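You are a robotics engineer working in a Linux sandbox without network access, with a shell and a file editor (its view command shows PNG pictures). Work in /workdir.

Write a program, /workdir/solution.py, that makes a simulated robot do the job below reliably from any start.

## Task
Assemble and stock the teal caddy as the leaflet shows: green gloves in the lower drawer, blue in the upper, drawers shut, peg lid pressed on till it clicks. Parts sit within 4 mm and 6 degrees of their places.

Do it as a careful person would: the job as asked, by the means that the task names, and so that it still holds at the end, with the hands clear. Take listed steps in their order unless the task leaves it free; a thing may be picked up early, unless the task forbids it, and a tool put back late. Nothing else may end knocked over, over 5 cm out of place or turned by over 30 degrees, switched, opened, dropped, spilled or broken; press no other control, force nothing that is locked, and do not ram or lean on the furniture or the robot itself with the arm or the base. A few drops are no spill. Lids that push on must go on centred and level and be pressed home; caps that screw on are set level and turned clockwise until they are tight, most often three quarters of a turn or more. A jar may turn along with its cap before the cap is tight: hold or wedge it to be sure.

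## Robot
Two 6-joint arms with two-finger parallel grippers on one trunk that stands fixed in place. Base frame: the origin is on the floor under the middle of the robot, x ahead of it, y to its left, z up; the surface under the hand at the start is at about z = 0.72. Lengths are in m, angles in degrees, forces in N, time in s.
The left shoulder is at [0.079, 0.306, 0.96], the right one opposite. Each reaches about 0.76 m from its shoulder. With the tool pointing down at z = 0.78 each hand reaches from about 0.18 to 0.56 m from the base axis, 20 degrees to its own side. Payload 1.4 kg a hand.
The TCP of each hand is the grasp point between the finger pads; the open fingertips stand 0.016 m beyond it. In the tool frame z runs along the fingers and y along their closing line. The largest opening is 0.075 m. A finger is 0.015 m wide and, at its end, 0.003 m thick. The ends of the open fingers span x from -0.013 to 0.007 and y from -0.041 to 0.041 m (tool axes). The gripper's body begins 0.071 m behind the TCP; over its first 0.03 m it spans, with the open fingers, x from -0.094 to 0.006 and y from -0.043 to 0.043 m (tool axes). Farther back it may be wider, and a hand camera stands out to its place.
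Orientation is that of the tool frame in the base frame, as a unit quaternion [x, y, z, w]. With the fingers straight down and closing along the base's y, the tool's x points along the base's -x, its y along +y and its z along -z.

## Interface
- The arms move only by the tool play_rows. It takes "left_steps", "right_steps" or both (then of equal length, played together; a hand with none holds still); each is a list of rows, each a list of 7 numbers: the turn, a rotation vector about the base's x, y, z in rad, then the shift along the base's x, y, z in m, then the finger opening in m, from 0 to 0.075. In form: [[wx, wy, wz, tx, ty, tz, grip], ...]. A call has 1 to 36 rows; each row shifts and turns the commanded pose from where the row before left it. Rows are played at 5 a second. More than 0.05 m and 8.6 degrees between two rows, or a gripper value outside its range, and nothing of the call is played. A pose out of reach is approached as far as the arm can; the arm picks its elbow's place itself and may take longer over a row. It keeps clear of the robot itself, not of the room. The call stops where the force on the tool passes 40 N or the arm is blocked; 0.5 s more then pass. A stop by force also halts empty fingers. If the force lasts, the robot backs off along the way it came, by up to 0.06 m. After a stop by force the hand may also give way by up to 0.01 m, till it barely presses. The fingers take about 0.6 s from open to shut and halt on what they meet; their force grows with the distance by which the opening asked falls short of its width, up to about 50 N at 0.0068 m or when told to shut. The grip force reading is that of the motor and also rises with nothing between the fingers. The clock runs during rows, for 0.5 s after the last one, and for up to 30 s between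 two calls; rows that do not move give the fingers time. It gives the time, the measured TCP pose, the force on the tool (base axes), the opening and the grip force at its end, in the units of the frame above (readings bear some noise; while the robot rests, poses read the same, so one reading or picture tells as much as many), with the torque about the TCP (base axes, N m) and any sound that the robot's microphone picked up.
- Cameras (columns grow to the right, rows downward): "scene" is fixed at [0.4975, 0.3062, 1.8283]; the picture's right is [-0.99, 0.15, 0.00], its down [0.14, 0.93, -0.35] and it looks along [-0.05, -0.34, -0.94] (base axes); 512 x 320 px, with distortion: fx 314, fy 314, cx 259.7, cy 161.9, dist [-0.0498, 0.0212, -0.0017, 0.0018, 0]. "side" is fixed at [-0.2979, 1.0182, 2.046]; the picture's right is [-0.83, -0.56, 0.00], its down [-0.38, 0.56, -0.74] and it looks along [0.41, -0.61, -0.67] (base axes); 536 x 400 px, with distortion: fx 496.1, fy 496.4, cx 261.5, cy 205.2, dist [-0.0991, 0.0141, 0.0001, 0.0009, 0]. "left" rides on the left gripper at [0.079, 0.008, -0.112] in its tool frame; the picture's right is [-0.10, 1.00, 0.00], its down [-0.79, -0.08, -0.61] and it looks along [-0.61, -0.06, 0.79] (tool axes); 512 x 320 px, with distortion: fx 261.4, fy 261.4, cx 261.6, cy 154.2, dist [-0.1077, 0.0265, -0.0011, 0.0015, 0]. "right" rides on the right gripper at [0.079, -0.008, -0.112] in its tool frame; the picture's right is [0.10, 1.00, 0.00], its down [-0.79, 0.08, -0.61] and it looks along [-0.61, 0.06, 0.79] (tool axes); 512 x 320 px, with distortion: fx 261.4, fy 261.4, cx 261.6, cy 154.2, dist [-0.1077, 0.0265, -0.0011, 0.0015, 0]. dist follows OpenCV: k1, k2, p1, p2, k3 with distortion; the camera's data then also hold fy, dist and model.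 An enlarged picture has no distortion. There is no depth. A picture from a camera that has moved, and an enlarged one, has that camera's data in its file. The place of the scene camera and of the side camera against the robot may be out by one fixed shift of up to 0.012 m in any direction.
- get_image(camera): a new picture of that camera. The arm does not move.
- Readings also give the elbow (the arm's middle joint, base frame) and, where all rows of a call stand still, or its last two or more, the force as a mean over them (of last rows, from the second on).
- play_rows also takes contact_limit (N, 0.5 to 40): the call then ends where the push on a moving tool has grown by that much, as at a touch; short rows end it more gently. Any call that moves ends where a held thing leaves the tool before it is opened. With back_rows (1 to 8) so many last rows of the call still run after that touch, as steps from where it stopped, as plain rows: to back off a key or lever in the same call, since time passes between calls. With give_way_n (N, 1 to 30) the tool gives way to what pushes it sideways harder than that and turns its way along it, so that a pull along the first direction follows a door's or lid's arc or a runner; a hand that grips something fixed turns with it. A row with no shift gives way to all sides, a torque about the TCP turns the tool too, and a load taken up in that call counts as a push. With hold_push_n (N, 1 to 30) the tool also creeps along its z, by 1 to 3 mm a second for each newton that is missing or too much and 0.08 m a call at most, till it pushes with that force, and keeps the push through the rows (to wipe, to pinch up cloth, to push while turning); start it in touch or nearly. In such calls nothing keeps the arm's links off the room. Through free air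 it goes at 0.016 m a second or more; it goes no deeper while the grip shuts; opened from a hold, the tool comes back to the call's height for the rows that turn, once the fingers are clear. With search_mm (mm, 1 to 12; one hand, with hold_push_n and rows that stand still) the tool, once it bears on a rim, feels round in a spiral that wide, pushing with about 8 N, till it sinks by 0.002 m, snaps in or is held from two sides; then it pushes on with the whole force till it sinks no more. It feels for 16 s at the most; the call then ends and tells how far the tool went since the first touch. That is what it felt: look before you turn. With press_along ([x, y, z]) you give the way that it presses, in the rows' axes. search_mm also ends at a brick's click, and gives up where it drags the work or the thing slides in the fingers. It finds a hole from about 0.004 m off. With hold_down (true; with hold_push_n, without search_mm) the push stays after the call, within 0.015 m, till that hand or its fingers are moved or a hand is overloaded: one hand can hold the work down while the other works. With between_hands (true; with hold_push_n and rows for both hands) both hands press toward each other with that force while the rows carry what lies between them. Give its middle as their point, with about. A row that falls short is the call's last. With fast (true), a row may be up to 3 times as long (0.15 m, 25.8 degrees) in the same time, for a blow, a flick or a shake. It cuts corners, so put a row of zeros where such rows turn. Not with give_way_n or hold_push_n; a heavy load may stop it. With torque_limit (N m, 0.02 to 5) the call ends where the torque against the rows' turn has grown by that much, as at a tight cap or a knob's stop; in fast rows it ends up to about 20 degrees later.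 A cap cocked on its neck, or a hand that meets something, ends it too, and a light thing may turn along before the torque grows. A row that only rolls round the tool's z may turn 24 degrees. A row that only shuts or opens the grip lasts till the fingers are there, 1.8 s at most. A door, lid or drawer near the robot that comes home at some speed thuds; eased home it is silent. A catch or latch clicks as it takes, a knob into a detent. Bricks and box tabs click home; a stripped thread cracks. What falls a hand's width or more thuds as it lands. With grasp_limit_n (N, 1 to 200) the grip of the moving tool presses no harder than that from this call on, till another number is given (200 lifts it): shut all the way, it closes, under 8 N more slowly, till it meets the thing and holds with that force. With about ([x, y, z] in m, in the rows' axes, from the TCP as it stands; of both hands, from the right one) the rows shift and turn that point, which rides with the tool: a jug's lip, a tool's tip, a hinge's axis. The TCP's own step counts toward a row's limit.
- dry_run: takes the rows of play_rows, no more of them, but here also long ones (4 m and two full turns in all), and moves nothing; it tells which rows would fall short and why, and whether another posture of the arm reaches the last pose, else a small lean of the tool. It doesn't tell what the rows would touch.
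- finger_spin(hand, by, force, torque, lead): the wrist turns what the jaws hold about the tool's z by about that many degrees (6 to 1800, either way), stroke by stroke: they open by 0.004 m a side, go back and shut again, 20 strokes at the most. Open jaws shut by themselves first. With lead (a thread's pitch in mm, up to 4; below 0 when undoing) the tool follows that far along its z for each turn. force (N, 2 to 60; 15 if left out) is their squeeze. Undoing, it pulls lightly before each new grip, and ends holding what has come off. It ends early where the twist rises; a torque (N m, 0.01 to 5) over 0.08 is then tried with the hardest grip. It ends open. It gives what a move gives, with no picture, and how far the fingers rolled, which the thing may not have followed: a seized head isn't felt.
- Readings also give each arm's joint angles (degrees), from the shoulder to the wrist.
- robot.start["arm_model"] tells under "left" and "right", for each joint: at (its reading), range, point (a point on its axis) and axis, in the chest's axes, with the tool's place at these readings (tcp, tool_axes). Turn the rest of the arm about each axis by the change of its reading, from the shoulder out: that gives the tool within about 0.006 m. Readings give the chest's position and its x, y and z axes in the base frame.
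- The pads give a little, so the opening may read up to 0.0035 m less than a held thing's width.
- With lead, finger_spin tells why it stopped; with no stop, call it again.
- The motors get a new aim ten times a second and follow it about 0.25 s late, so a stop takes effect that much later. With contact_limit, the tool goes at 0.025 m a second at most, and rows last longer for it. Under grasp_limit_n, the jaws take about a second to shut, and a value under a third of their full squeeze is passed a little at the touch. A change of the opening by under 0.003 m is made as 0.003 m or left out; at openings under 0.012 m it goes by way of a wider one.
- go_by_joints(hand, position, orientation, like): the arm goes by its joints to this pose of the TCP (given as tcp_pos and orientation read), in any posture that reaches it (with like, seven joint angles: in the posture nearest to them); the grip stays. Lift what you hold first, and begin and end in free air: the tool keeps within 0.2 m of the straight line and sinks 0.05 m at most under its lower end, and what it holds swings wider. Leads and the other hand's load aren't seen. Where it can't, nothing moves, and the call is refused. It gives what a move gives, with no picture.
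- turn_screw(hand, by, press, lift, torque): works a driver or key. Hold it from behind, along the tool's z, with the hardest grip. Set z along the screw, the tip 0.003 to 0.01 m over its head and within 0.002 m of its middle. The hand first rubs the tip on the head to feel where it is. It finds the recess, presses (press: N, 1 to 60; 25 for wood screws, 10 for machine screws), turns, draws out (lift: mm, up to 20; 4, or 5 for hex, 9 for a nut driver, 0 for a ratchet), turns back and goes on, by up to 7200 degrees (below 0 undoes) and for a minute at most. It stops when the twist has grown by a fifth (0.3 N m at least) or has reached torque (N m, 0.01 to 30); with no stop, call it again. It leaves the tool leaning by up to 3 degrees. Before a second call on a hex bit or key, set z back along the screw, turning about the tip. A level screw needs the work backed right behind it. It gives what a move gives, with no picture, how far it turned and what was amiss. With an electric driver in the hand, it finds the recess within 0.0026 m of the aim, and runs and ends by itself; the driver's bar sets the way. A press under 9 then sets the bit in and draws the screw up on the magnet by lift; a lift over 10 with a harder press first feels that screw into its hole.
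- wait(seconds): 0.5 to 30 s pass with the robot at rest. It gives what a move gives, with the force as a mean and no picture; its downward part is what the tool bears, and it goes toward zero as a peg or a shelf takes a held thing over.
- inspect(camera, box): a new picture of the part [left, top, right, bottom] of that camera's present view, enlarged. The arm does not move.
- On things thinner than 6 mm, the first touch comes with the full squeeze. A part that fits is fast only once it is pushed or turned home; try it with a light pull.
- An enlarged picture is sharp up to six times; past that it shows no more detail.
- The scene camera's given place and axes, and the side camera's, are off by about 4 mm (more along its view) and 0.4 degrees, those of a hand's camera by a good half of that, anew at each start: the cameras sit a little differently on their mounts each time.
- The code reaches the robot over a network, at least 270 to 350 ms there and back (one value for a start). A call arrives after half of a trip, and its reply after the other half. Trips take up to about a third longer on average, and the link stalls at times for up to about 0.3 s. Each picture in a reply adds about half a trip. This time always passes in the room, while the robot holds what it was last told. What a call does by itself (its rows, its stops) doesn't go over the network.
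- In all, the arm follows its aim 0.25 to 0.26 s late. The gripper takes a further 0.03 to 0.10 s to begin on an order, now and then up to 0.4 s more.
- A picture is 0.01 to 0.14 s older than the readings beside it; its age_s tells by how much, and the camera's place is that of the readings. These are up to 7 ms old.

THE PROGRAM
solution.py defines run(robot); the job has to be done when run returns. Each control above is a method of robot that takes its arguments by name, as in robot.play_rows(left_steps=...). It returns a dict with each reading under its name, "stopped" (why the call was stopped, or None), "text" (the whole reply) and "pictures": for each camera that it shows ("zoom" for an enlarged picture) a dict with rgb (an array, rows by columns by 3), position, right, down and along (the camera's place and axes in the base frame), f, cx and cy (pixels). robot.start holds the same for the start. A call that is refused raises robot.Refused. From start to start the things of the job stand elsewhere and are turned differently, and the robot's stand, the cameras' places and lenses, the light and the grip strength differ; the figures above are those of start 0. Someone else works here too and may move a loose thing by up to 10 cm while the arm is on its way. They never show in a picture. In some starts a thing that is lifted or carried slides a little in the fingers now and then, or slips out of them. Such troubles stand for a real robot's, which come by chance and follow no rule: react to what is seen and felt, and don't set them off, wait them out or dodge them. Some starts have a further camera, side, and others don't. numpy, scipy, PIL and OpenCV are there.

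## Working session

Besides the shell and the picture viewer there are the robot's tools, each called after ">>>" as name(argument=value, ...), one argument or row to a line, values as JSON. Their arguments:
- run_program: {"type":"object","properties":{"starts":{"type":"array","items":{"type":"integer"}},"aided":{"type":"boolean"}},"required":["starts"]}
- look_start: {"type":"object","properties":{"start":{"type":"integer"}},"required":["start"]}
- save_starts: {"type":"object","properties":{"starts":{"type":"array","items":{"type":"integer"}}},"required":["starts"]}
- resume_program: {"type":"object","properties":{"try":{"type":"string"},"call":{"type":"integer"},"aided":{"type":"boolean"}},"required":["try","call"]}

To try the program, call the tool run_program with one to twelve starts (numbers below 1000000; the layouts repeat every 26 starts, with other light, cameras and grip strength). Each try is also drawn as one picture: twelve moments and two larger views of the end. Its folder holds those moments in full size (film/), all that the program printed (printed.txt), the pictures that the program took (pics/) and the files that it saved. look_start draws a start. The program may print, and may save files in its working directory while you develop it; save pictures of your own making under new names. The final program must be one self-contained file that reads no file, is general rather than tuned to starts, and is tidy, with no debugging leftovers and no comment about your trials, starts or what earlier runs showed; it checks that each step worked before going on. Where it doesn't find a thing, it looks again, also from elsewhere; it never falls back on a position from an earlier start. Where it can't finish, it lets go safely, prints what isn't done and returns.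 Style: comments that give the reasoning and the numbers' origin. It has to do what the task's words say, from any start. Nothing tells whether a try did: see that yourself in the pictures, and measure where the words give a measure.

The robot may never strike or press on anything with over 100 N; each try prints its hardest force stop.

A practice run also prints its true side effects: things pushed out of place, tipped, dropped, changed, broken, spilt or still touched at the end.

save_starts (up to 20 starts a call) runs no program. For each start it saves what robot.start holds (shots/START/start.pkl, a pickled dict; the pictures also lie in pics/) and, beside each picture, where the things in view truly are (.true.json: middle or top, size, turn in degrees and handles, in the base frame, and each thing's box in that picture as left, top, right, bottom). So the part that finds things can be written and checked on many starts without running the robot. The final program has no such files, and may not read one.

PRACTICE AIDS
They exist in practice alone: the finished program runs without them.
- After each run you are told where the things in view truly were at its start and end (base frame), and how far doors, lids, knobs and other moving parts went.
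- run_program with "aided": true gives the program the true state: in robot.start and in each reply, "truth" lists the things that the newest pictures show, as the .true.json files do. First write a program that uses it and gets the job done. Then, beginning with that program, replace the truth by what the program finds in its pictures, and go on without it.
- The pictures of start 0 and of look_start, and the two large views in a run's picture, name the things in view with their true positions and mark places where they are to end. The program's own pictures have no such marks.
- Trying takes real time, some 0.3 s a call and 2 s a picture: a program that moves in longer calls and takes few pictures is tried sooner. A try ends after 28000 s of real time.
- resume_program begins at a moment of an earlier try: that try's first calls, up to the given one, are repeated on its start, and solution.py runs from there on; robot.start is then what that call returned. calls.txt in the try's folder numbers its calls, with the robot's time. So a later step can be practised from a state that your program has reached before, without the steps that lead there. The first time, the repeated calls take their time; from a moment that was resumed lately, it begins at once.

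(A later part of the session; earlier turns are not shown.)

```bash
cd /workdir; ls -R runs/; cat runs/003_start2/calls.txt; head -c 1500 runs/003_start2/printed.txt; grep -L yaw shots/*/pics/*.true.json | head; python3 -c "
import json,pickle,numpy as np,glob,collections
np.set_printoptions(precision=3,suppress=True,linewidth=200)
S=collections.defaultdict(set)
for i in range(32):
  for cam in ['scene','side','left','right']:
    t=json.load(open(f'shots/{i}/pics/000_{cam}.true.json'))['things']
    if cam=='scene': ld=np.array([x for x in t if 'long div' in x['name']][0]['centre'])
    for x in t:
      if 'yaw' not in x: print(i,cam,x); continue
      S[x['name']].add((tuple(np.round(np.array(x['centre'])-ld,3).tolist()),x['yaw'],tuple(x['size'])))
for k,v in S.items(): print(k,v)
"
```

```text
runs/:
003_start2

runs/003_start2:
calls.txt
film
film.png
pics
printed.txt
solution.py

runs/003_start2/film:
00_0s.png
01_0s.png
02_0s.png
03_0s.png
04_0s.png
05_0s.png
06_3s.png
07_3s.png
08_3s.png
09_3s.png
10_3s.png
11_3s.png

runs/003_start2/pics:
000_left.json
000_left.png
000_right.json
000_right.png
000_scene.json
000_scene.png
000_side.json
000_side.png
001_zoom.json
001_zoom.png
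002_zoom.json
002_zoom.png
003_zoom.json
003_zoom.png
004_zoom.json
004_zoom.png
005_zoom.json
005_zoom.png
006_zoom.json
006_zoom.png
1 0.2 s inspect
2 0.7 s inspect
3 1.2 s inspect
4 1.7 s inspect
5 2.2 s inspect
6 2.6 s inspect
dict_keys(['stopped', 'text', 'clock', 'left_tcp_pos', 'left_orientation', 'left_ft_force', 'left_moment', 'left_opening', 'left_grasp_force', 'left_joint angles', 'left_elbow', 'right_tcp_pos', 'right_orientation', 'right_ft_force', 'right_moment', 'right_opening', 'right_grasp_force', 'right_joint angles', 'right_elbow', 'chest position', 'chest axes', 'truth', 'pictures', 'arm_model'])
[{'name': 'long divider', 'centre': [0.67, -0.36, 0.753], 'size': [0.151, 0.004, 0.058], 'yaw': 0.0, 'tilt': 0, 'foot_top_z': [0.724, 0.782]}, {'name': 'short divider', 'centre': [0.505, -0.22, 0.747], 'size': [0.004, 0.069, 0.046], 'yaw': -90.0, 'tilt': 0, 'foot_top_z': [0.724, 0.77]}, {'name': 'short divider', 'centre': [0.505, -0.262, 0.747], 'size': [0.004, 0.069, 0.046], 'yaw': -90.0, 'tilt': 0, 'foot_top_z': [0.724, 0.77]}, {'name': 'short divider', 'centre': [0.505, -0.304, 0.747], 'size': [0.004, 0.069, 0.046], 'yaw': -90.0, 'tilt': 0, 'foot_top_z': [0.724, 0.77]}, {'name': 'white drawer', 'centre': [0.665, 0.17, 0.746], 'size': [0.095, 0.166, 0.044], 'yaw': -90.0, 'tilt': 0, 'foot_top_z': [0.724, 0.768]}, {'name': 'white drawer', 'centre': [0.665, 0.043, 0.746], 'size': [0.095, 0.166, 0.044], 'yaw': -90.0, 'tilt': 0, 'foot_top_z': [0.724, 0.768]}, {'name': 'green glove bundle', 'centre': [0.48, 0.175, 0.734], 'size': [0.055, 0.11, 0.02], 'yaw': -90.0, 'tilt': 0, 'foot_top_z': [0.724, 0.744]}, {'name': 'blue glove bundle', 'centre': [0.48, 0.08, 0.734], 'size': [0.055, 0.11, 0.02], '9 scene {'name': 'loose stack of plastic gloves', 'centre': [0.634, -0.498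, 0.723], 'corners': [[0.714, -0.554, 0.723], [0.694, -0.423, 0.722], [0.577, -0.431, 0.722], [0.574, -0.564, 0.723]], 'top_z': 0.726, 'own_corners': [[0.577, -0.431, 0.722], [0.574, -0.564, 0.723], [0.714, -0.554, 0.723], [0.694, -0.423, 0.722]], 'lies_open': 1.0, 'box': [358, 98, 403, 139]}
9 side {'name': 'loose stack of plastic gloves', 'centre': [0.634, -0.498, 0.723], 'corners': [[0.714, -0.554, 0.723], [0.694, -0.423, 0.722], [0.577, -0.431, 0.722], [0.574, -0.564, 0.723]], 'top_z': 0.726, 'own_corners': [[0.577, -0.431, 0.722], [0.574, -0.564, 0.723], [0.714, -0.554, 0.723], [0.694, -0.423, 0.722]], 'lies_open': 1.0, 'box': [169, 123, 213, 151]}
9 left {'name': 'loose stack of plastic gloves', 'centre': [0.634, -0.498, 0.723], 'corners': [[0.714, -0.554, 0.723], [0.694, -0.423, 0.722], [0.577, -0.431, 0.722], [0.574, -0.564, 0.723]], 'top_z': 0.726, 'own_corners': [[0.577, -0.431, 0.722], [0.574, -0.564, 0.723], [0.714, -0.554, 0.723], [0.694, -0.423, 0.722]], 'lies_open': 1.0}
9 right {'name': 'loose stack of plastic gloves', 'centre': [0.634, -0.498, 0.723], 'corners': [[0.714, -0.554, 0.723], [0.694, -0.423, 0.722], [0.577, -0.431, 0.722], [0.574, -0.564, 0.723]], 'top_z': 0.726, 'own_corners': [[0.577, -0.431, 0.722], [0.574, -0.564, 0.723], [0.714, -0.554, 0.723], [0.694, -0.423, 0.722]], 'lies_open': 1.0, 'box': [242, 207, 312, 252]}
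13 scene {'name': 'packet of large gloves', 'centre': [0.661, 0.342, 0.723], 'corners': [[0.731, 0.256, 0.722], [0.731, 0.427, 0.722], [0.549, 0.434, 0.726], [0.547, 0.25, 0.721]], 'top_z': 0.729, 'own_corners': [[0.547, 0.25, 0.721], [0.663, 0.255, 0.72], [0.663, 0.43, 0.72], [0.549, 0.434, 0.726]], 'lies_open': 0.75, 'box': [133, 199, 191, 258]}
13 side {'name': 'packet of large gloves', 'centre': [0.661, 0.342, 0.723], 'corners': [[0.731, 0.256, 0.722], [0.731, 0.427, 0.722], [0.549, 0.434, 0.726], [0.547, 0.25, 0.721]], 'top_z': 0.729, 'own_corners': [[0.547, 0.25, 0.721], [0.663, 0.255, 0.72], [0.663, 0.43, 0.72], [0.549, 0.434, 0.726]], 'lies_open': 0.75, 'box': [145, 345, 234, 418]}
13 left {'name': 'packet of large gloves', 'centre': [0.661, 0.342, 0.723], 'corners': [[0.731, 0.256, 0.722], [0.731, 0.427, 0.722], [0.549, 0.434, 0.726], [0.547, 0.25, 0.721]], 'top_z': 0.729, 'own_corners': [[0.547, 0.25, 0.721], [0.663, 0.255, 0.72], [0.663, 0.43, 0.72], [0.549, 0.434, 0.726]], 'lies_open': 0.75, 'box': [223, 185, 323, 248]}
13 right {'name': 'packet of large gloves', 'centre': [0.661, 0.342, 0.723], 'corners': [[0.731, 0.256, 0.722], [0.731, 0.427, 0.722], [0.549, 0.434, 0.726], [0.547, 0.25, 0.721]], 'top_z': 0.729, 'own_corners': [[0.547, 0.25, 0.721], [0.663, 0.255, 0.72], [0.663, 0.43, 0.72], [0.549, 0.434, 0.726]], 'lies_open': 0.75, 'box': [493, 221, 536, 269]}
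27 scene {'name': 'packet of large gloves', 'centre': [0.661, 0.392, 0.723], 'corners': [[0.731, 0.306, 0.722], [0.731, 0.477, 0.722], [0.549, 0.484, 0.726], [0.547, 0.3, 0.721]], 'top_z': 0.729, 'own_corners': [[0.547, 0.3, 0.721], [0.663, 0.305, 0.72], [0.663, 0.48, 0.72], [0.549, 0.484, 0.726]], 'lies_open': 0.75, 'box': [116, 182, 168, 236]}
27 side {'name': 'packet of large gloves', 'centre': [0.661, 0.392, 0.723], 'corners': [[0.731, 0.306, 0.722], [0.731, 0.477, 0.722], [0.549, 0.484, 0.726], [0.547, 0.3, 0.721]], 'top_z': 0.729, 'own_corners': [[0.547, 0.3, 0.721], [0.663, 0.305, 0.72], [0.663, 0.48, 0.72], [0.549, 0.484, 0.726]], 'lies_open': 0.75, 'box': [208, 384, 300, 419]}
27 left {'name': 'packet of large gloves', 'centre': [0.661, 0.392, 0.723], 'corners': [[0.731, 0.306, 0.722], [0.731, 0.477, 0.722], [0.549, 0.484, 0.726], [0.547, 0.3, 0.721]], 'top_z': 0.729, 'own_corners': [[0.547, 0.3, 0.721], [0.663, 0.305, 0.72], [0.663, 0.48, 0.72], [0.549, 0.484, 0.726]], 'lies_open': 0.75, 'box': [228, 177, 326, 241]}
27 right {'name': 'packet of large gloves', 'centre': [0.661, 0.392, 0.723], 'corners': [[0.731, 0.306, 0.722], [0.731, 0.477, 0.722], [0.549, 0.484, 0.726], [0.547, 0.3, 0.721]], 'top_z': 0.729, 'own_corners': [[0.547, 0.3, 0.721], [0.663, 0.305, 0.72], [0.663, 0.48, 0.72], [0.549, 0.484, 0.726]], 'lies_open': 0.75}
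30 scene {'name': 'packet of large gloves', 'centre': [0.661, 0.442, 0.723], 'corners': [[0.731, 0.356, 0.722], [0.731, 0.527, 0.722], [0.549, 0.534, 0.726], [0.547, 0.35, 0.721]], 'top_z': 0.729, 'own_corners': [[0.547, 0.35, 0.721], [0.663, 0.355, 0.72], [0.663, 0.53, 0.72], [0.549, 0.534, 0.726]], 'lies_open': 0.75, 'box': [135, 244, 201, 311]}
30 side {'name': 'packet of large gloves', 'centre': [0.661, 0.442, 0.723], 'corners': [[0.731, 0.356, 0.722], [0.731, 0.527, 0.722], [0.549, 0.534, 0.726], [0.547, 0.35, 0.721]], 'top_z': 0.729, 'own_corners': [[0.547, 0.35, 0.721], [0.663, 0.355, 0.72], [0.663, 0.53, 0.72], [0.549, 0.534, 0.726]], 'lies_open': 0.75, 'box': [131, 388, 248, 419]}
30 left {'name': 'packet of large gloves', 'centre': [0.661, 0.442, 0.723], 'corners': [[0.731, 0.356, 0.722], [0.731, 0.527, 0.722], [0.549, 0.534, 0.726], [0.547, 0.35, 0.721]], 'top_z': 0.729, 'own_corners': [[0.547, 0.35, 0.721], [0.663, 0.355, 0.72], [0.663, 0.53, 0.72], [0.549, 0.534, 0.726]], 'lies_open': 0.75, 'box': [249, 180, 341, 244]}
30 right {'name': 'packet of large gloves', 'centre': [0.661, 0.442, 0.723], 'corners': [[0.731, 0.356, 0.722], [0.731, 0.527, 0.722], [0.549, 0.534, 0.726], [0.547, 0.35, 0.721]], 'top_z': 0.729, 'own_corners': [[0.547, 0.35, 0.721], [0.663, 0.355, 0.72], [0.663, 0.53, 0.72], [0.549, 0.534, 0.726]], 'lies_open': 0.75, 'box': [488, 199, 537, 249]}
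31 scene {'name': 'packet of large gloves', 'centre': [0.661, 0.492, 0.723], 'corners': [[0.731, 0.406, 0.722], [0.731, 0.577, 0.722], [0.549, 0.584, 0.726], [0.548, 0.399, 0.721]], 'top_z': 0.729, 'own_corners': [[0.548, 0.399, 0.721], [0.663, 0.405, 0.72], [0.663, 0.58, 0.72], [0.549, 0.584, 0.726]], 'lies_open': 0.75, 'box': [258, 286, 317, 327]}
31 side {'name': 'packet of large gloves', 'centre': [0.661, 0.492, 0.723], 'corners': [[0.731, 0.406, 0.722], [0.731, 0.577, 0.722], [0.549, 0.584, 0.726], [0.548, 0.399, 0.721]], 'top_z': 0.729, 'own_corners': [[0.548, 0.399, 0.721], [0.663, 0.405, 0.72], [0.663, 0.58, 0.72], [0.549, 0.584, 0.726]], 'lies_open': 0.75, 'box': [176, 57, 243, 102]}
31 left {'name': 'packet of large gloves', 'centre': [0.661, 0.492, 0.723], 'corners': [[0.731, 0.406, 0.722], [0.731, 0.577, 0.722], [0.549, 0.584, 0.726], [0.548, 0.399, 0.721]], 'top_z': 0.729, 'own_corners': [[0.548, 0.399, 0.721], [0.663, 0.405, 0.72], [0.663, 0.58, 0.72], [0.549, 0.584, 0.726]], 'lies_open': 0.75, 'box': [271, 184, 344, 241]}
31 right {'name': 'packet of large gloves', 'centre': [0.661, 0.492, 0.723], 'corners': [[0.731, 0.406, 0.722], [0.731, 0.577, 0.722], [0.549, 0.584, 0.726], [0.548, 0.399, 0.721]], 'top_z': 0.729, 'own_corners': [[0.548, 0.399, 0.721], [0.663, 0.405, 0.72], [0.663, 0.58, 0.72], [0.549, 0.584, 0.726]], 'lies_open': 0.75}
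long divider {((0.0, 0.0, 0.0), 0.0, (0.151, 0.004, 0.058))}
short divider {((-0.165, 0.098, -0.006), -90.0, (0.004, 0.069, 0.046)), ((-0.165, 0.056, -0.006), -90.0, (0.004, 0.069, 0.046)), ((-0.165, 0.14, -0.006), -90.0, (0.004, 0.069, 0.046))}
white drawer {((-0.005, 0.53, -0.007), -90.0, (0.095, 0.166, 0.044)), ((-0.005, 0.403, -0.007), -90.0, (0.095, 0.166, 0.044))}
green glove bundle {((-0.19, 0.535, -0.019), -90.0, (0.055, 0.11, 0.02))}
blue glove bundle {((-0.19, 0.44, -0.019), -90.0, (0.055, 0.11, 0.02))}
plaster tape roll {((-0.215, 0.36, -0.017), -90.0, (0.049, 0.049, 0.025))}
pink lotion bottle {((-0.14, -0.125, 0.027), -90.0, (0.038, 0.038, 0.112))}
red dressing carton {((-0.14, -0.045, 0.011), -90.0, (0.056, 0.036, 0.08))}
brown antiseptic bottle {((-0.225, 0.005, 0.01), -90.0, (0.029, 0.029, 0.078))}
yellow cotton bud tub {((-0.225, -0.06, 0.011), -90.0, (0.039, 0.039, 0.08))}
purple gauze roll {((-0.225, -0.13, 0.008), -90.0, (0.035, 0.035, 0.075))}
peg lid {((0.005, -0.1, -0.007), -90.0, (0.105, 0.15, 0.045))}
grey parts tray {((-0.09, 0.205, -0.024), -90.0, (0.78, 0.38, 0.018))}
```

```bash
cd /workdir; cat > tile.py <<'E'
import sys,cv2,numpy as np
def tile(files,out,cols=2,scale=1.0,gain=1.0):
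    ims=[cv2.imread(f) for f in files]
    h=max(i.shape[0] for i in ims); w=max(i.shape[1] for i in ims)
    ims=[cv2.copyMakeBorder(i,0,h-i.shape[0],0,w-i.shape[1],cv2.BORDER_CONSTANT) for i in ims]
    ims=[cv2.resize(i,None,fx=scale,fy=scale,interpolation=cv2.INTER_CUBIC) for i in ims]
    ims=[np.clip(i*gain,0,255).astype(np.uint8) for i in ims]
    for i,f in zip(ims,files): cv2.putText(i,f.split('/')[-1],(3,12),0,0.4,(0,255,255),1)
    while len(ims)%cols: ims.append(np.zeros_like(ims[0]))
    cv2.imwrite(out,np.vstack([np.hstack(ims[r:r+cols]) for r in range(0,len(ims),cols)]))
if __name__=='__main__':
    tile(sys.argv[5:],sys.argv[1],int(sys.argv[2]),float(sys.argv[3]),float(sys.argv[4]))
E
python3 tile.py v/a.png 2 1.5 1.4 runs/003_start2/pics/00[1-6]_zoom.png
```

```text
(no output)
```

View /workdir/v/a.png

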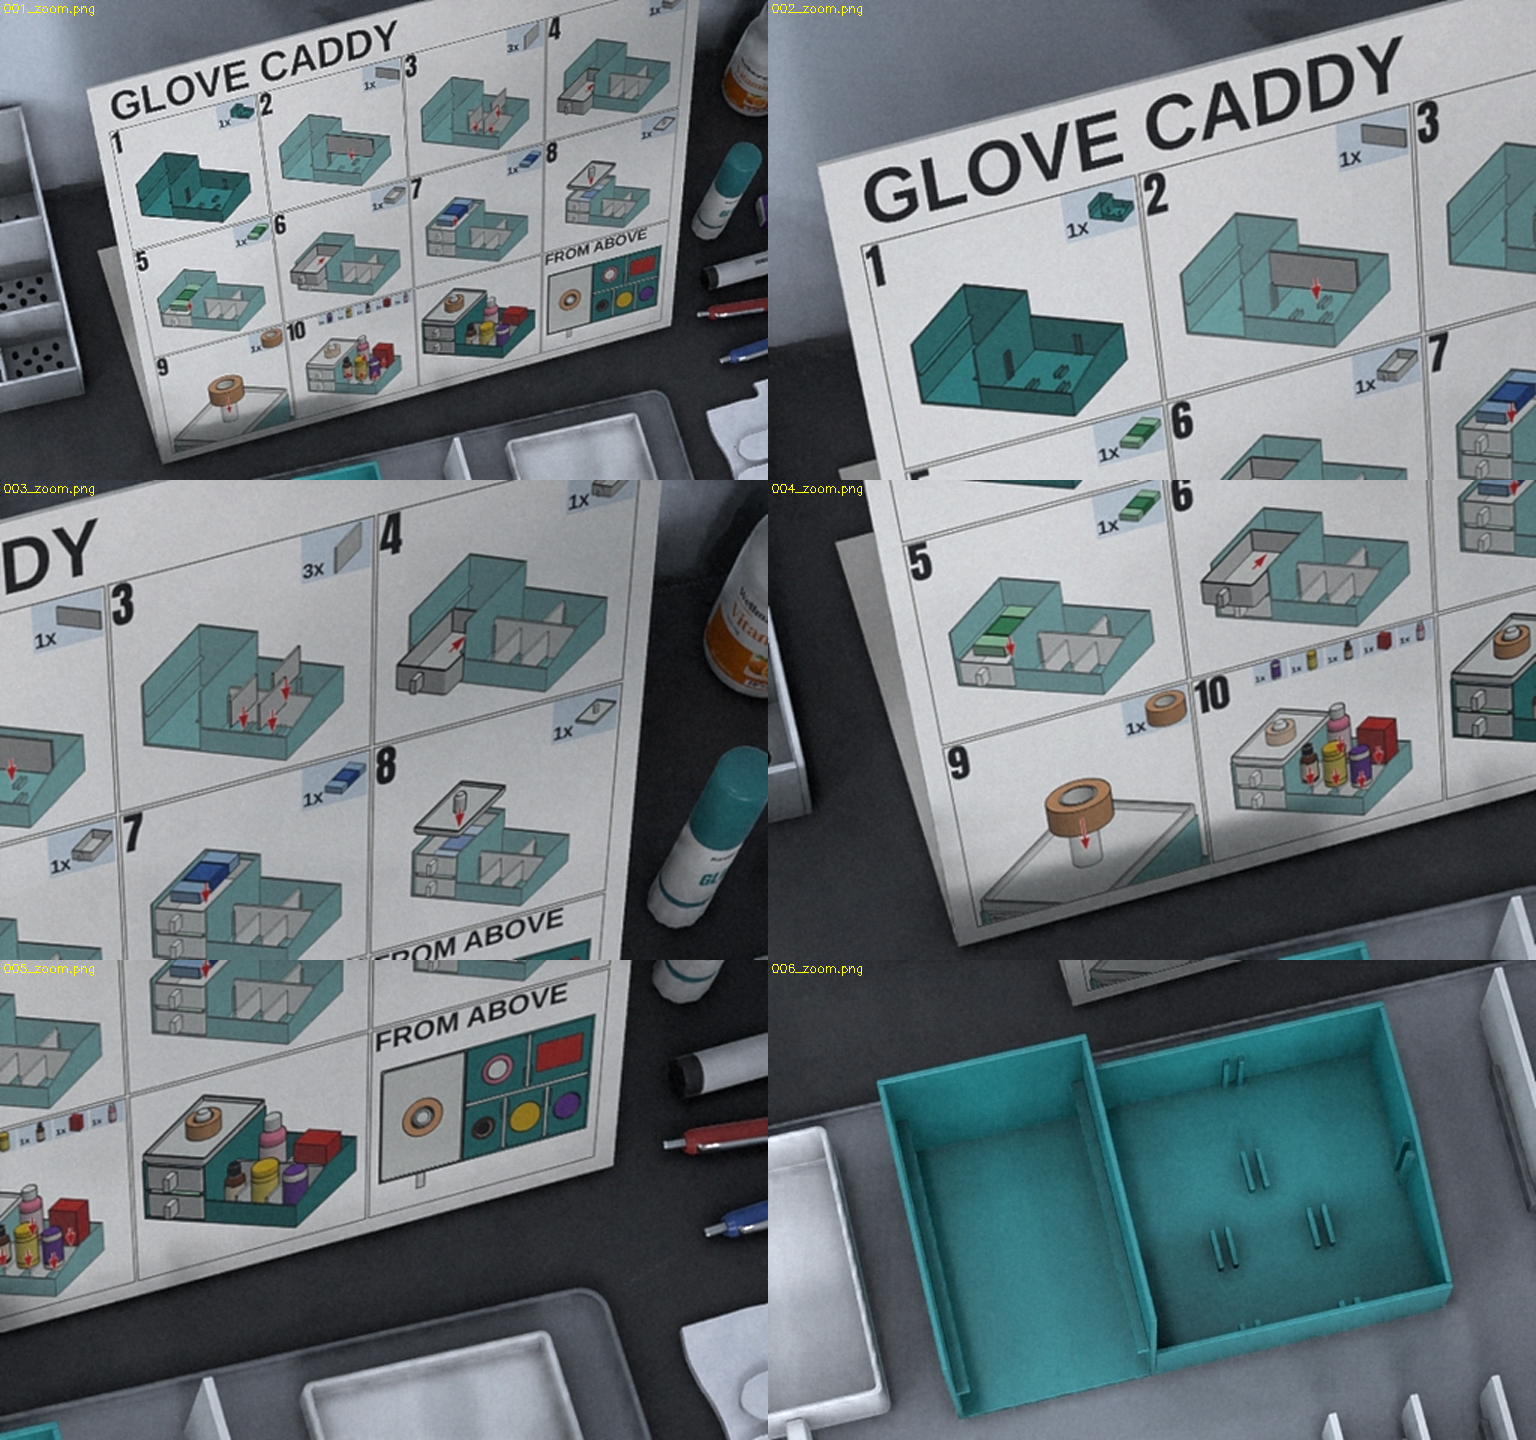

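View /workdir/runs/003_start2/film.png

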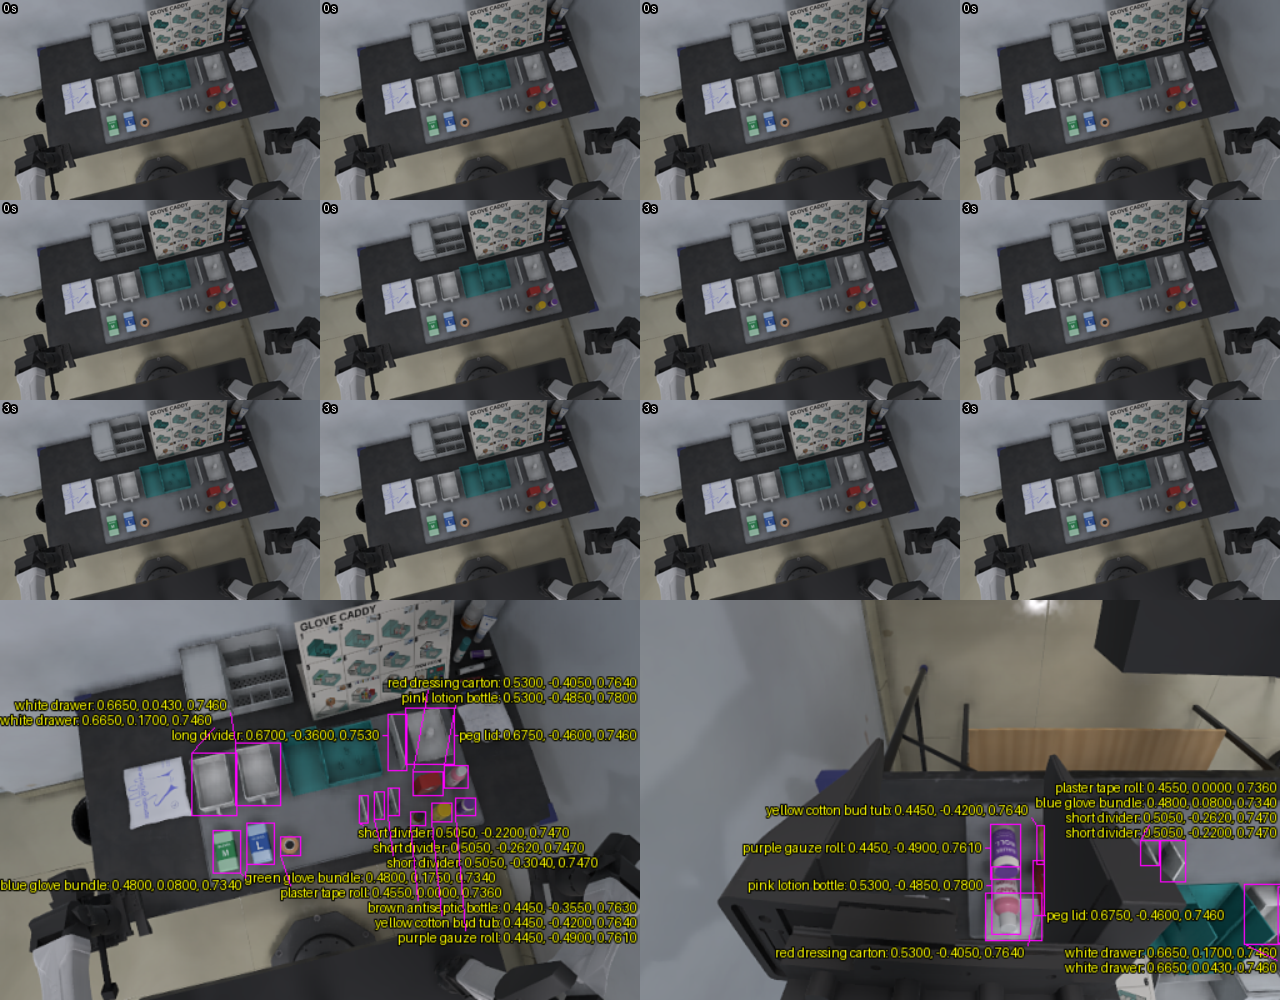

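```bash
cd /workdir; mkdir -p src
cat > solution.py <<'E'
import numpy as np, cv2
def proj(p,X):
    d=np.asarray(X)-p['position']; z=d@p['along']
    return np.array([p['cx']+p['f']*(d@p['right'])/z, p['cy']+p['f']*(d@p['down'])/z]), z
def zoom(robot,cam,X,w):
    p=robot.start['pictures'][cam]
    (u,v),z=proj(p,X); H,W=p['rgb'].shape[:2]
    hw=max(w*p['f']/z/2,W/12); hh=hw*H/W
    box=[int(max(0,u-hw)),int(max(0,v-hh)),int(min(W,u+hw)),int(min(H,v+hh))]
    try: robot.inspect(camera=cam,box=box)
    except robot.Refused as e: print(e)
def run(robot):
    s=robot.start
    for h in ('left','right'):
        for cam in ('scene','side'):
            zoom(robot,cam,np.array(s[h+'_tcp_pos'])+[0,0,0.1],0.5)
E
```

```text
(no output)
```

>>> run_program(
  starts=[3,0],
)

```text
start 3: the program ran to its end; ended at 2 s after 4 calls; force stops 0; side effects: none; picture: runs/004_start3/film.png
truly, at the start (base frame, m): long divider middle [0.62, -0.31, 0.753], turned 0.0 degrees; short divider middle [0.455, -0.17, 0.747], turned -90.0 degrees; short divider middle [0.455, -0.212, 0.747], turned -90.0 degrees; short divider middle [0.455, -0.254, 0.747], turned -90.0 degrees; white drawer middle [0.615, 0.22, 0.746], turned -90.0 degrees; white drawer middle [0.615, 0.093, 0.746], turned -90.0 degrees; green glove bundle middle [0.43, 0.225, 0.734], turned -90.0 degrees; blue glove bundle middle [0.43, 0.13, 0.734], turned -90.0 degrees; plaster tape roll middle [0.405, 0.05, 0.736], turned -90.0 degrees; pink lotion bottle middle [0.48, -0.435, 0.78], turned -90.0 degrees; red dressing carton middle [0.48, -0.355, 0.764], turned -90.0 degrees; brown antiseptic bottle middle [0.395, -0.305, 0.763], turned -90.0 degrees; yellow cotton bud tub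 middle [0.395, -0.37, 0.764], turned -90.0 degrees; purple gauze roll middle [0.395, -0.44, 0.761], turned -90.0 degrees; peg lid middle [0.625, -0.41, 0.746], turned -90.0 degrees; grey parts tray middle [0.53, -0.105, 0.729], turned -90.0 degrees
truly, at the end (base frame, m): long divider middle [0.62, -0.31, 0.753], turned 0.0 degrees; short divider middle [0.455, -0.17, 0.747], turned -90.0 degrees; short divider middle [0.455, -0.212, 0.747], turned -90.0 degrees; short divider middle [0.455, -0.254, 0.747], turned -90.0 degrees; white drawer middle [0.615, 0.22, 0.746], turned -90.0 degrees; white drawer middle [0.615, 0.093, 0.746], turned -90.0 degrees; green glove bundle middle [0.43, 0.225, 0.734], turned -90.0 degrees; blue glove bundle middle [0.43, 0.13, 0.734], turned -90.0 degrees; plaster tape roll middle [0.405, 0.05, 0.736], turned -90.0 degrees; pink lotion bottle middle [0.48, -0.435, 0.78], turned -90.0 degrees; red dressing carton middle [0.48, -0.355, 0.764], turned -90.0 degrees; brown antiseptic bottle middle [0.395, -0.305, 0.763], turned -90.0 degrees; yellow cotton bud tub middle [0.395, -0.37, 0.764], turned -90.0 degrees; purple gauze roll middle [0.395, -0.44, 0.761], turned -90.0 degrees; peg lid middle [0.625, -0.41, 0.746], turned -90.0 degrees; grey parts tray middle [0.53, -0.105, 0.729], turned -90.0 degrees

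start 0: the program ran to its end; ended at 2 s after 4 calls; force stops 0; side effects: none; picture: runs/004_start0/film.png
truly, at the start (base frame, m): long divider middle [0.62, -0.26, 0.753], turned 0.0 degrees; short divider middle [0.455, -0.12, 0.747], turned -90.0 degrees; short divider middle [0.455, -0.162, 0.747], turned -90.0 degrees; short divider middle [0.455, -0.204, 0.747], turned -90.0 degrees; white drawer middle [0.615, 0.27, 0.746], turned -90.0 degrees; white drawer middle [0.615, 0.143, 0.746], turned -90.0 degrees; green glove bundle middle [0.43, 0.275, 0.734], turned -90.0 degrees; blue glove bundle middle [0.43, 0.18, 0.734], turned -90.0 degrees; plaster tape roll middle [0.405, 0.1, 0.736], turned -90.0 degrees; pink lotion bottle middle [0.48, -0.385, 0.78], turned -90.0 degrees; red dressing carton middle [0.48, -0.305, 0.764], turned -90.0 degrees; brown antiseptic bottle middle [0.395, -0.255, 0.763], turned -90.0 degrees; yellow cotton bud tub middle [0.395, -0.32, 0.764], turned -90.0 degrees; purple gauze roll middle [0.395, -0.39, 0.761], turned -90.0 degrees; peg lid middle [0.625, -0.36, 0.746], turned -90.0 degrees; grey parts tray middle [0.53, -0.055, 0.729], turned -90.0 degrees
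truly, at the end (base frame, m): long divider middle [0.62, -0.26, 0.753], turned 0.0 degrees; short divider middle [0.455, -0.12, 0.747], turned -90.0 degrees; short divider middle [0.455, -0.162, 0.747], turned -90.0 degrees; short divider middle [0.455, -0.204, 0.747], turned -90.0 degrees; white drawer middle [0.615, 0.27, 0.746], turned -90.0 degrees; white drawer middle [0.615, 0.143, 0.746], turned -90.0 degrees; green glove bundle middle [0.43, 0.275, 0.734], turned -90.0 degrees; blue glove bundle middle [0.43, 0.18, 0.734], turned -90.0 degrees; plaster tape roll middle [0.405, 0.1, 0.736], turned -90.0 degrees; pink lotion bottle middle [0.48, -0.385, 0.78], turned -90.0 degrees; red dressing carton middle [0.48, -0.305, 0.764], turned -90.0 degrees; brown antiseptic bottle middle [0.395, -0.255, 0.763], turned -90.0 degrees; yellow cotton bud tub middle [0.395, -0.32, 0.764], turned -90.0 degrees; purple gauze roll middle [0.395, -0.39, 0.761], turned -90.0 degrees; peg lid middle [0.625, -0.36, 0.746], turned -90.0 degrees; grey parts tray middle [0.53, -0.055, 0.729], turned -90.0 degrees
```

```bash
cd /workdir; python3 tile.py v/a.png 3 1.0 2.0 runs/004_start*/pics/00[1-6]_zoom.png
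```

```text
(no output)
```

View /workdir/v/a.png

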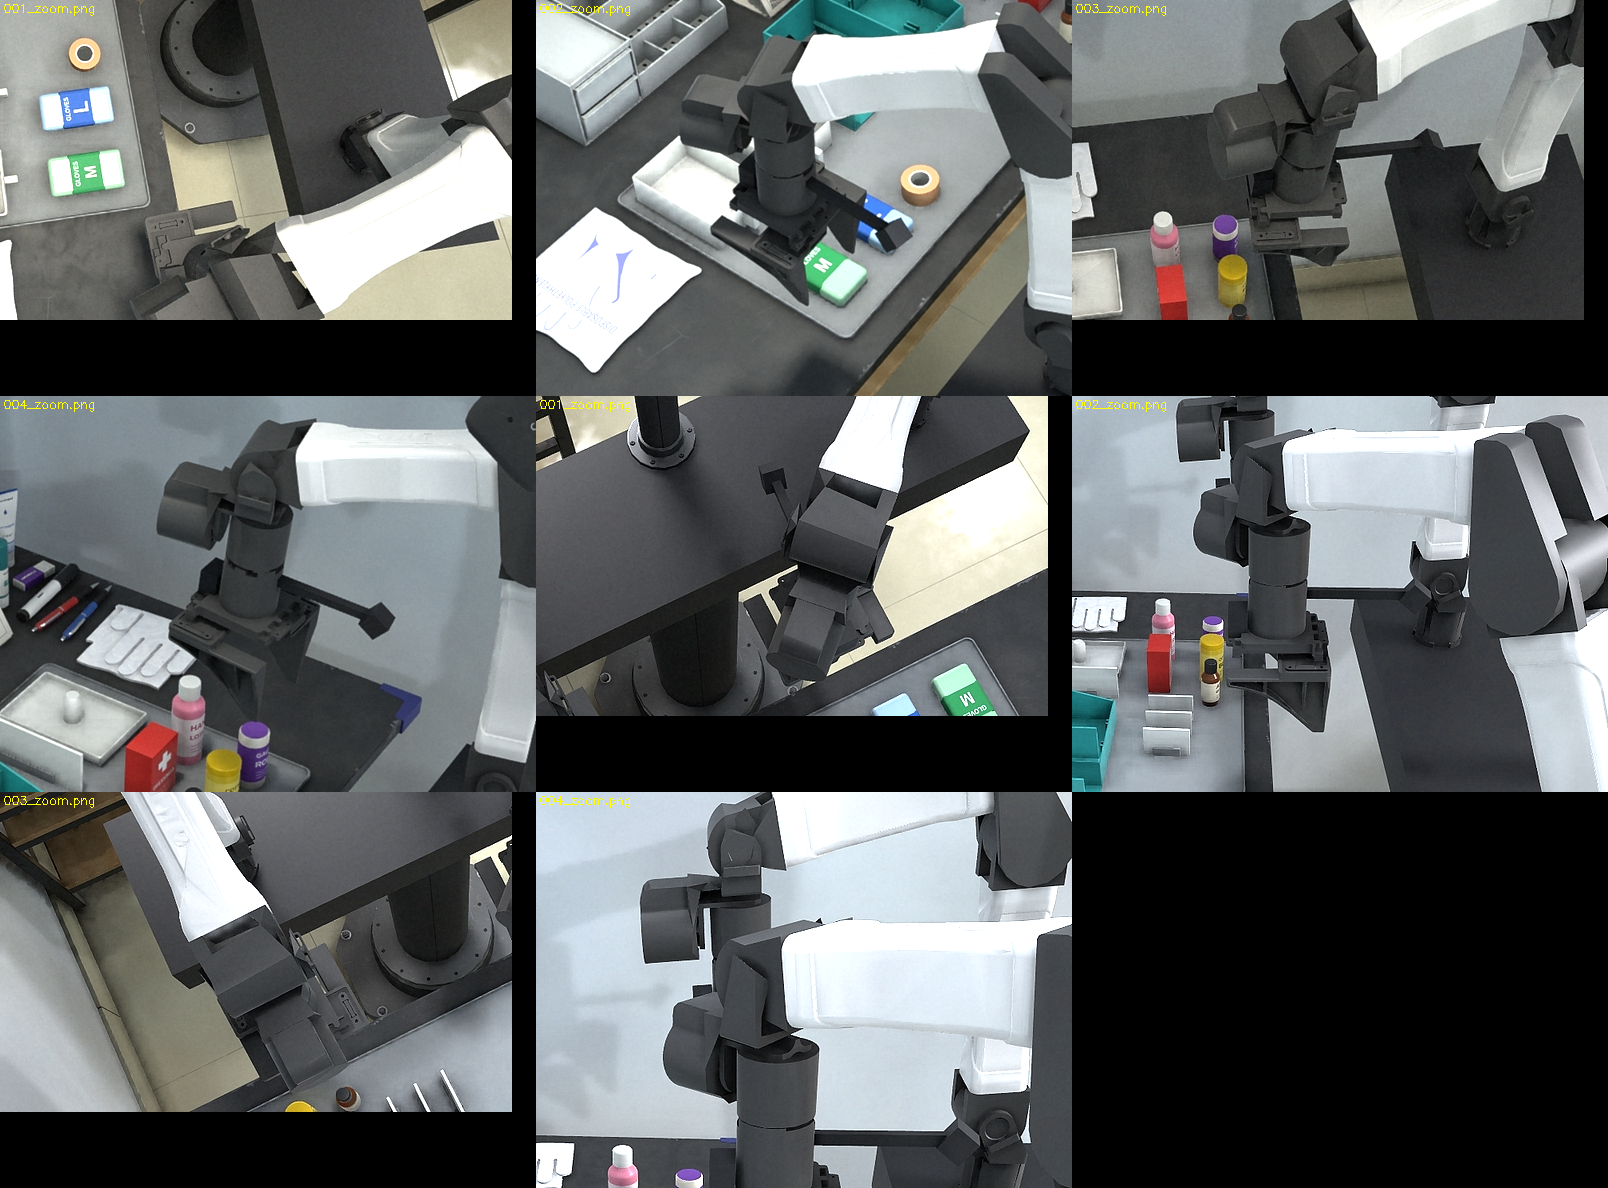

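```bash
cd /workdir; cat > src/kin.py <<'E'
import math
import numpy as np
import cv2
from scipy.spatial.transform import Rotation


def rot(v):
    return cv2.Rodrigues(np.asarray(v, float).reshape(3, 1))[0]


def rotvec(R):
    return Rotation.from_matrix(R).as_rotvec()


def pose(R=None, p=(0, 0, 0)):
    T = np.eye(4)
    if R is not None:
        T[:3, :3] = R
    T[:3, 3] = p
    return T


def inv(T):
    return pose(T[:3, :3].T, -T[:3, :3].T @ T[:3, 3])


def apply(T, X):
    return np.asarray(X, float) @ T[:3, :3].T + T[:3, 3]


def rz(deg):
    return rot([0, 0, math.radians(deg)])


def ry(deg):
    return rot([0, math.radians(deg), 0])


def rx(deg):
    return rot([math.radians(deg), 0, 0])


DOWN = np.diag([-1.0, 1.0, -1.0])


def aim(azimuth, tilt, roll=0.0):
    return rz(azimuth) @ ry(-tilt) @ DOWN @ rz(roll)


class Chain:
    USED = [0, 1, 3, 4, 5, 6]

    def __init__(self, model, chest):
        u = self.USED
        self.at = np.radians(np.array(model['at'])[u])
        self.range = np.radians(np.array(model['range'])[u])
        self.point = apply(chest, np.array(model['point'])[u])
        axis = np.array(model['axis'])[u] @ chest[:3, :3].T
        self.axis = axis / np.linalg.norm(axis, axis=1)[:, None]
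        R = Rotation.from_matrix(np.array(model['tool_axes']).T).as_matrix()
        self.tool = chest @ pose(R, model['tcp'])

    def forward(self, q, full=False):
        T = np.eye(4)
        points, axes = np.empty((6, 3)), np.empty((6, 3))
        for i in range(6):
            points[i] = T[:3, :3] @ self.point[i] + T[:3, 3]
            axes[i] = T[:3, :3] @ self.axis[i]
            R = rot(self.axis[i] * (q[i] - self.at[i]))
            T = T @ pose(R, self.point[i] - R @ self.point[i])
        T = T @ self.tool
        if not full:
            return T
        J = np.vstack([np.cross(axes, T[:3, 3] - points).T, axes.T])
        return T, J, points, axes

    def inverse(self, goal, q=None, margin=0.0):
        q = np.radians([0, 40, 110, 20, 90, 0]) if q is None else np.array(q)
        lo, hi = self.range[:, 0] + margin, self.range[:, 1] - margin
        W = np.array([1, 1, 1, .2, .2, .2])
        for _ in range(60):
            T, J, _, _ = self.forward(q, True)
            e = np.r_[goal[:3, 3] - T[:3, 3], cv2.Rodrigues(goal[:3, :3] @ T[:3, :3].T)[0].ravel()] * W
            if np.linalg.norm(e) < 2e-5:
                break
            A = J * W[:, None]
            dq = np.linalg.solve(A.T @ A + (1e-5 + 0.02 * e @ e) * np.eye(6), A.T @ e)
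            q = np.clip(q + dq * min(1, 0.4 / max(np.abs(dq).max(), 1e-9)), lo, hi)
        return q, float(np.linalg.norm(e))
E
cat > /tmp/r.py <<'E'
import sys; sys.path.insert(0,'/workdir/src')
from kin import *
import pickle
np.set_printoptions(precision=3,suppress=True,linewidth=200)
d=pickle.load(open('/workdir/shots/0/start.pkl','rb'))
C={h:Chain(d['arm_model'][h],pose(None,d['chest position'])) for h in ('left','right')}
for s in (1,2,7):
    e=pickle.load(open(f'/workdir/shots/{s}/start.pkl','rb'))
    for h in C:
        q=np.radians(np.array(e[h+'_joint angles'])[Chain.USED]); T=C[h].forward(q)
        print(T[:3,3]-e[h+'_tcp_pos'], np.degrees(rotvec(T[:3,:3]@Rotation.from_quat(e[h+'_orientation']).as_matrix().T)), e[h+'_joint angles'])
c=C['right']
print('max x reach vs tilt (azimuth 0), z=0.78; columns dy from shoulder 0,.1,.2,.3')
for roll in (0,90,-90):
  for tilt in (0,10,20,30,40,50,60,70,80):
    row=[]
    for dy in (-.1,0,.1,.2,.3):
        q=None;best=0
        for x in np.arange(.35,.9,.005):
            q2,err=c.inverse(pose(aim(0,tilt,roll),[x,-.3+dy,.78]),q)
            if err<1e-4: best=x;q=q2
            elif best: break
        row.append(best)
    print(roll,tilt,np.array(row),np.degrees(q).round())
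E
python3 /tmp/r.py
```

```text
[-0.  0. -0.] [0.037 0.022 0.031] [48.2, 25.5, 0.0, 72.0, 82.3, 90.1, 48.0]
[ 0. -0. -0.] [ 0.017  0.038 -0.146] [-13.6, 14.6, 0.0, 92.5, 73.1, 89.8, -13.8]
[-0.  0. -0.] [ 0.033 -0.009 -0.013] [-11.7, 6.7, 0.0, 102.3, 71.0, 90.5, -11.6]
[-0.  0. -0.] [ 0.024 -0.008  0.012] [-55.7, 1.5, 0.0, 107.1, 71.0, 90.4, -55.6]
[-0.  0.  0.] [ 0.018 -0.074 -0.027] [-23.9, 6.3, 0.0, 102.8, 70.8, 90.6, -23.7]
[ 0.  0. -0.] [ 0.034 -0.004  0.011] [-45.8, 23.4, 0.0, 80.5, 75.7, 90.7, -45.7]
max x reach vs tilt (azimuth 0), z=0.78; columns dy from shoulder 0,.1,.2,.3
0 0 [0.535 0.545 0.535 0.505 0.455] [34. 80. 21. 79. 90. 34.]
0 10 [0.58  0.59  0.58  0.55  0.495] [34. 77. 25. 69. 96. 33.]
0 20 [0.62 0.63 0.62 0.59 0.54] [ 33.  79.  21.  62. 101.  31.]
0 30 [0.665 0.675 0.665 0.635 0.585] [ 32.  83.  16.  55. 105.  28.]
0 40 [0.705 0.715 0.705 0.675 0.625] [ 31.  81.  24.  39. 110.  25.]
0 50 [0.74  0.75  0.74  0.715 0.665] [ 31.  85.  21.  28. 113.  21.]
0 60 [0.77  0.78  0.77  0.745 0.695] [ 30.  86.  27.  12. 116.  16.]
0 70 [0.795 0.8   0.795 0.765 0.72 ] [ 30.  90.  25.  -3. 118.  11.]
0 80 [0.805 0.815 0.805 0.78  0.735] [ 30.  97.  21. -16. 120.   6.]AttributeError: 'NoneType' object has no attribute 'degrees'

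The above exception was the direct cause of the following exception:

Traceback (most recent call last):
  File "/tmp/r.py", line 24, in <module>
    print(roll,tilt,np.array(row),np.degrees(q).round())
                                  ~~~~~~~~~~^^^
TypeError: loop of ufunc does not support argument 0 of type NoneType which has no callable degrees method
```

```bash
cd /workdir; cat > src/exp1.py <<'E'
import pickle
np.set_printoptions(precision=2, suppress=True, linewidth=200)
def read(r,h):
    return pose(Rotation.from_quat(r[h+'_orientation']).as_matrix(), r[h+'_tcp_pos'])
class A:
    def __init__(s,robot,h):
        s.robot=robot; s.h=h; s.r=robot.start; s.cmd=read(s.r,h); s.grip=0.075
    def go(s,T,step=0.03,n=None,still=0,tag='',**kw):
        d=T[:3,3]-s.cmd[:3,3]; w=rotvec(T[:3,:3]@s.cmd[:3,:3].T)
        n=n or max(1,int(np.ceil(max(np.linalg.norm(d)/step,np.linalg.norm(w)/0.1))))
        rows=[list(map(float,np.r_[w/n,d/n,s.grip]))]*n+[[0,0,0,0,0,0,s.grip]]*still
        s.r=s.robot.play_rows(**{s.h+'_steps':rows},**kw); s.cmd=T.copy()
        M=read(s.r,s.h)
        print(tag,'t',s.r['clock'],'pos',M[:3,3]*1000,'err',(M[:3,3]-T[:3,3])*1000,np.degrees(rotvec(M[:3,:3]@T[:3,:3].T)),'F',s.r[s.h+'_ft_force'],s.r[s.h+'_joint angles'],s.r['stopped'],list(s.r.get('pictures',{})))
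    def by(s,d,**kw):
        T=s.cmd.copy(); T[:3,3]+=d; s.go(T,**kw)
def run(robot):
    a=A(robot,'right')
    a.by([0,0,0],tag='zero'); print(a.r['text']); print(a.r.keys())
    a.by([0,0,0],tag='zero')
    for d in ([.05,0,0],[0,0,0],[-.05,0,0],[0,.05,0],[0,-.05,0],[0,0,.05],[0,0,-.05]):
        a.by(d,tag=str(d))
    a.go(pose(aim(0,35),[.55,-.15,.9]),tag='far')
    a.by([0,0,0],tag='zero')
    for ax in range(3):
        for sg in (1,-1):
            for k in range(5):
                d=np.zeros(3); d[ax]=sg*0.002; a.by(d,tag=str(d*1000))
    robot.get_image(camera='right')
    a.go(pose(aim(10,10),[.50,-.08,.88]),tag='v2'); robot.get_image(camera='right')
    a.go(pose(aim(0,55),[.62,-.15,.95]),tag='v3'); robot.get_image(camera='right')
E
cat src/kin.py src/exp1.py > solution.py
```

```text
(no output)
```

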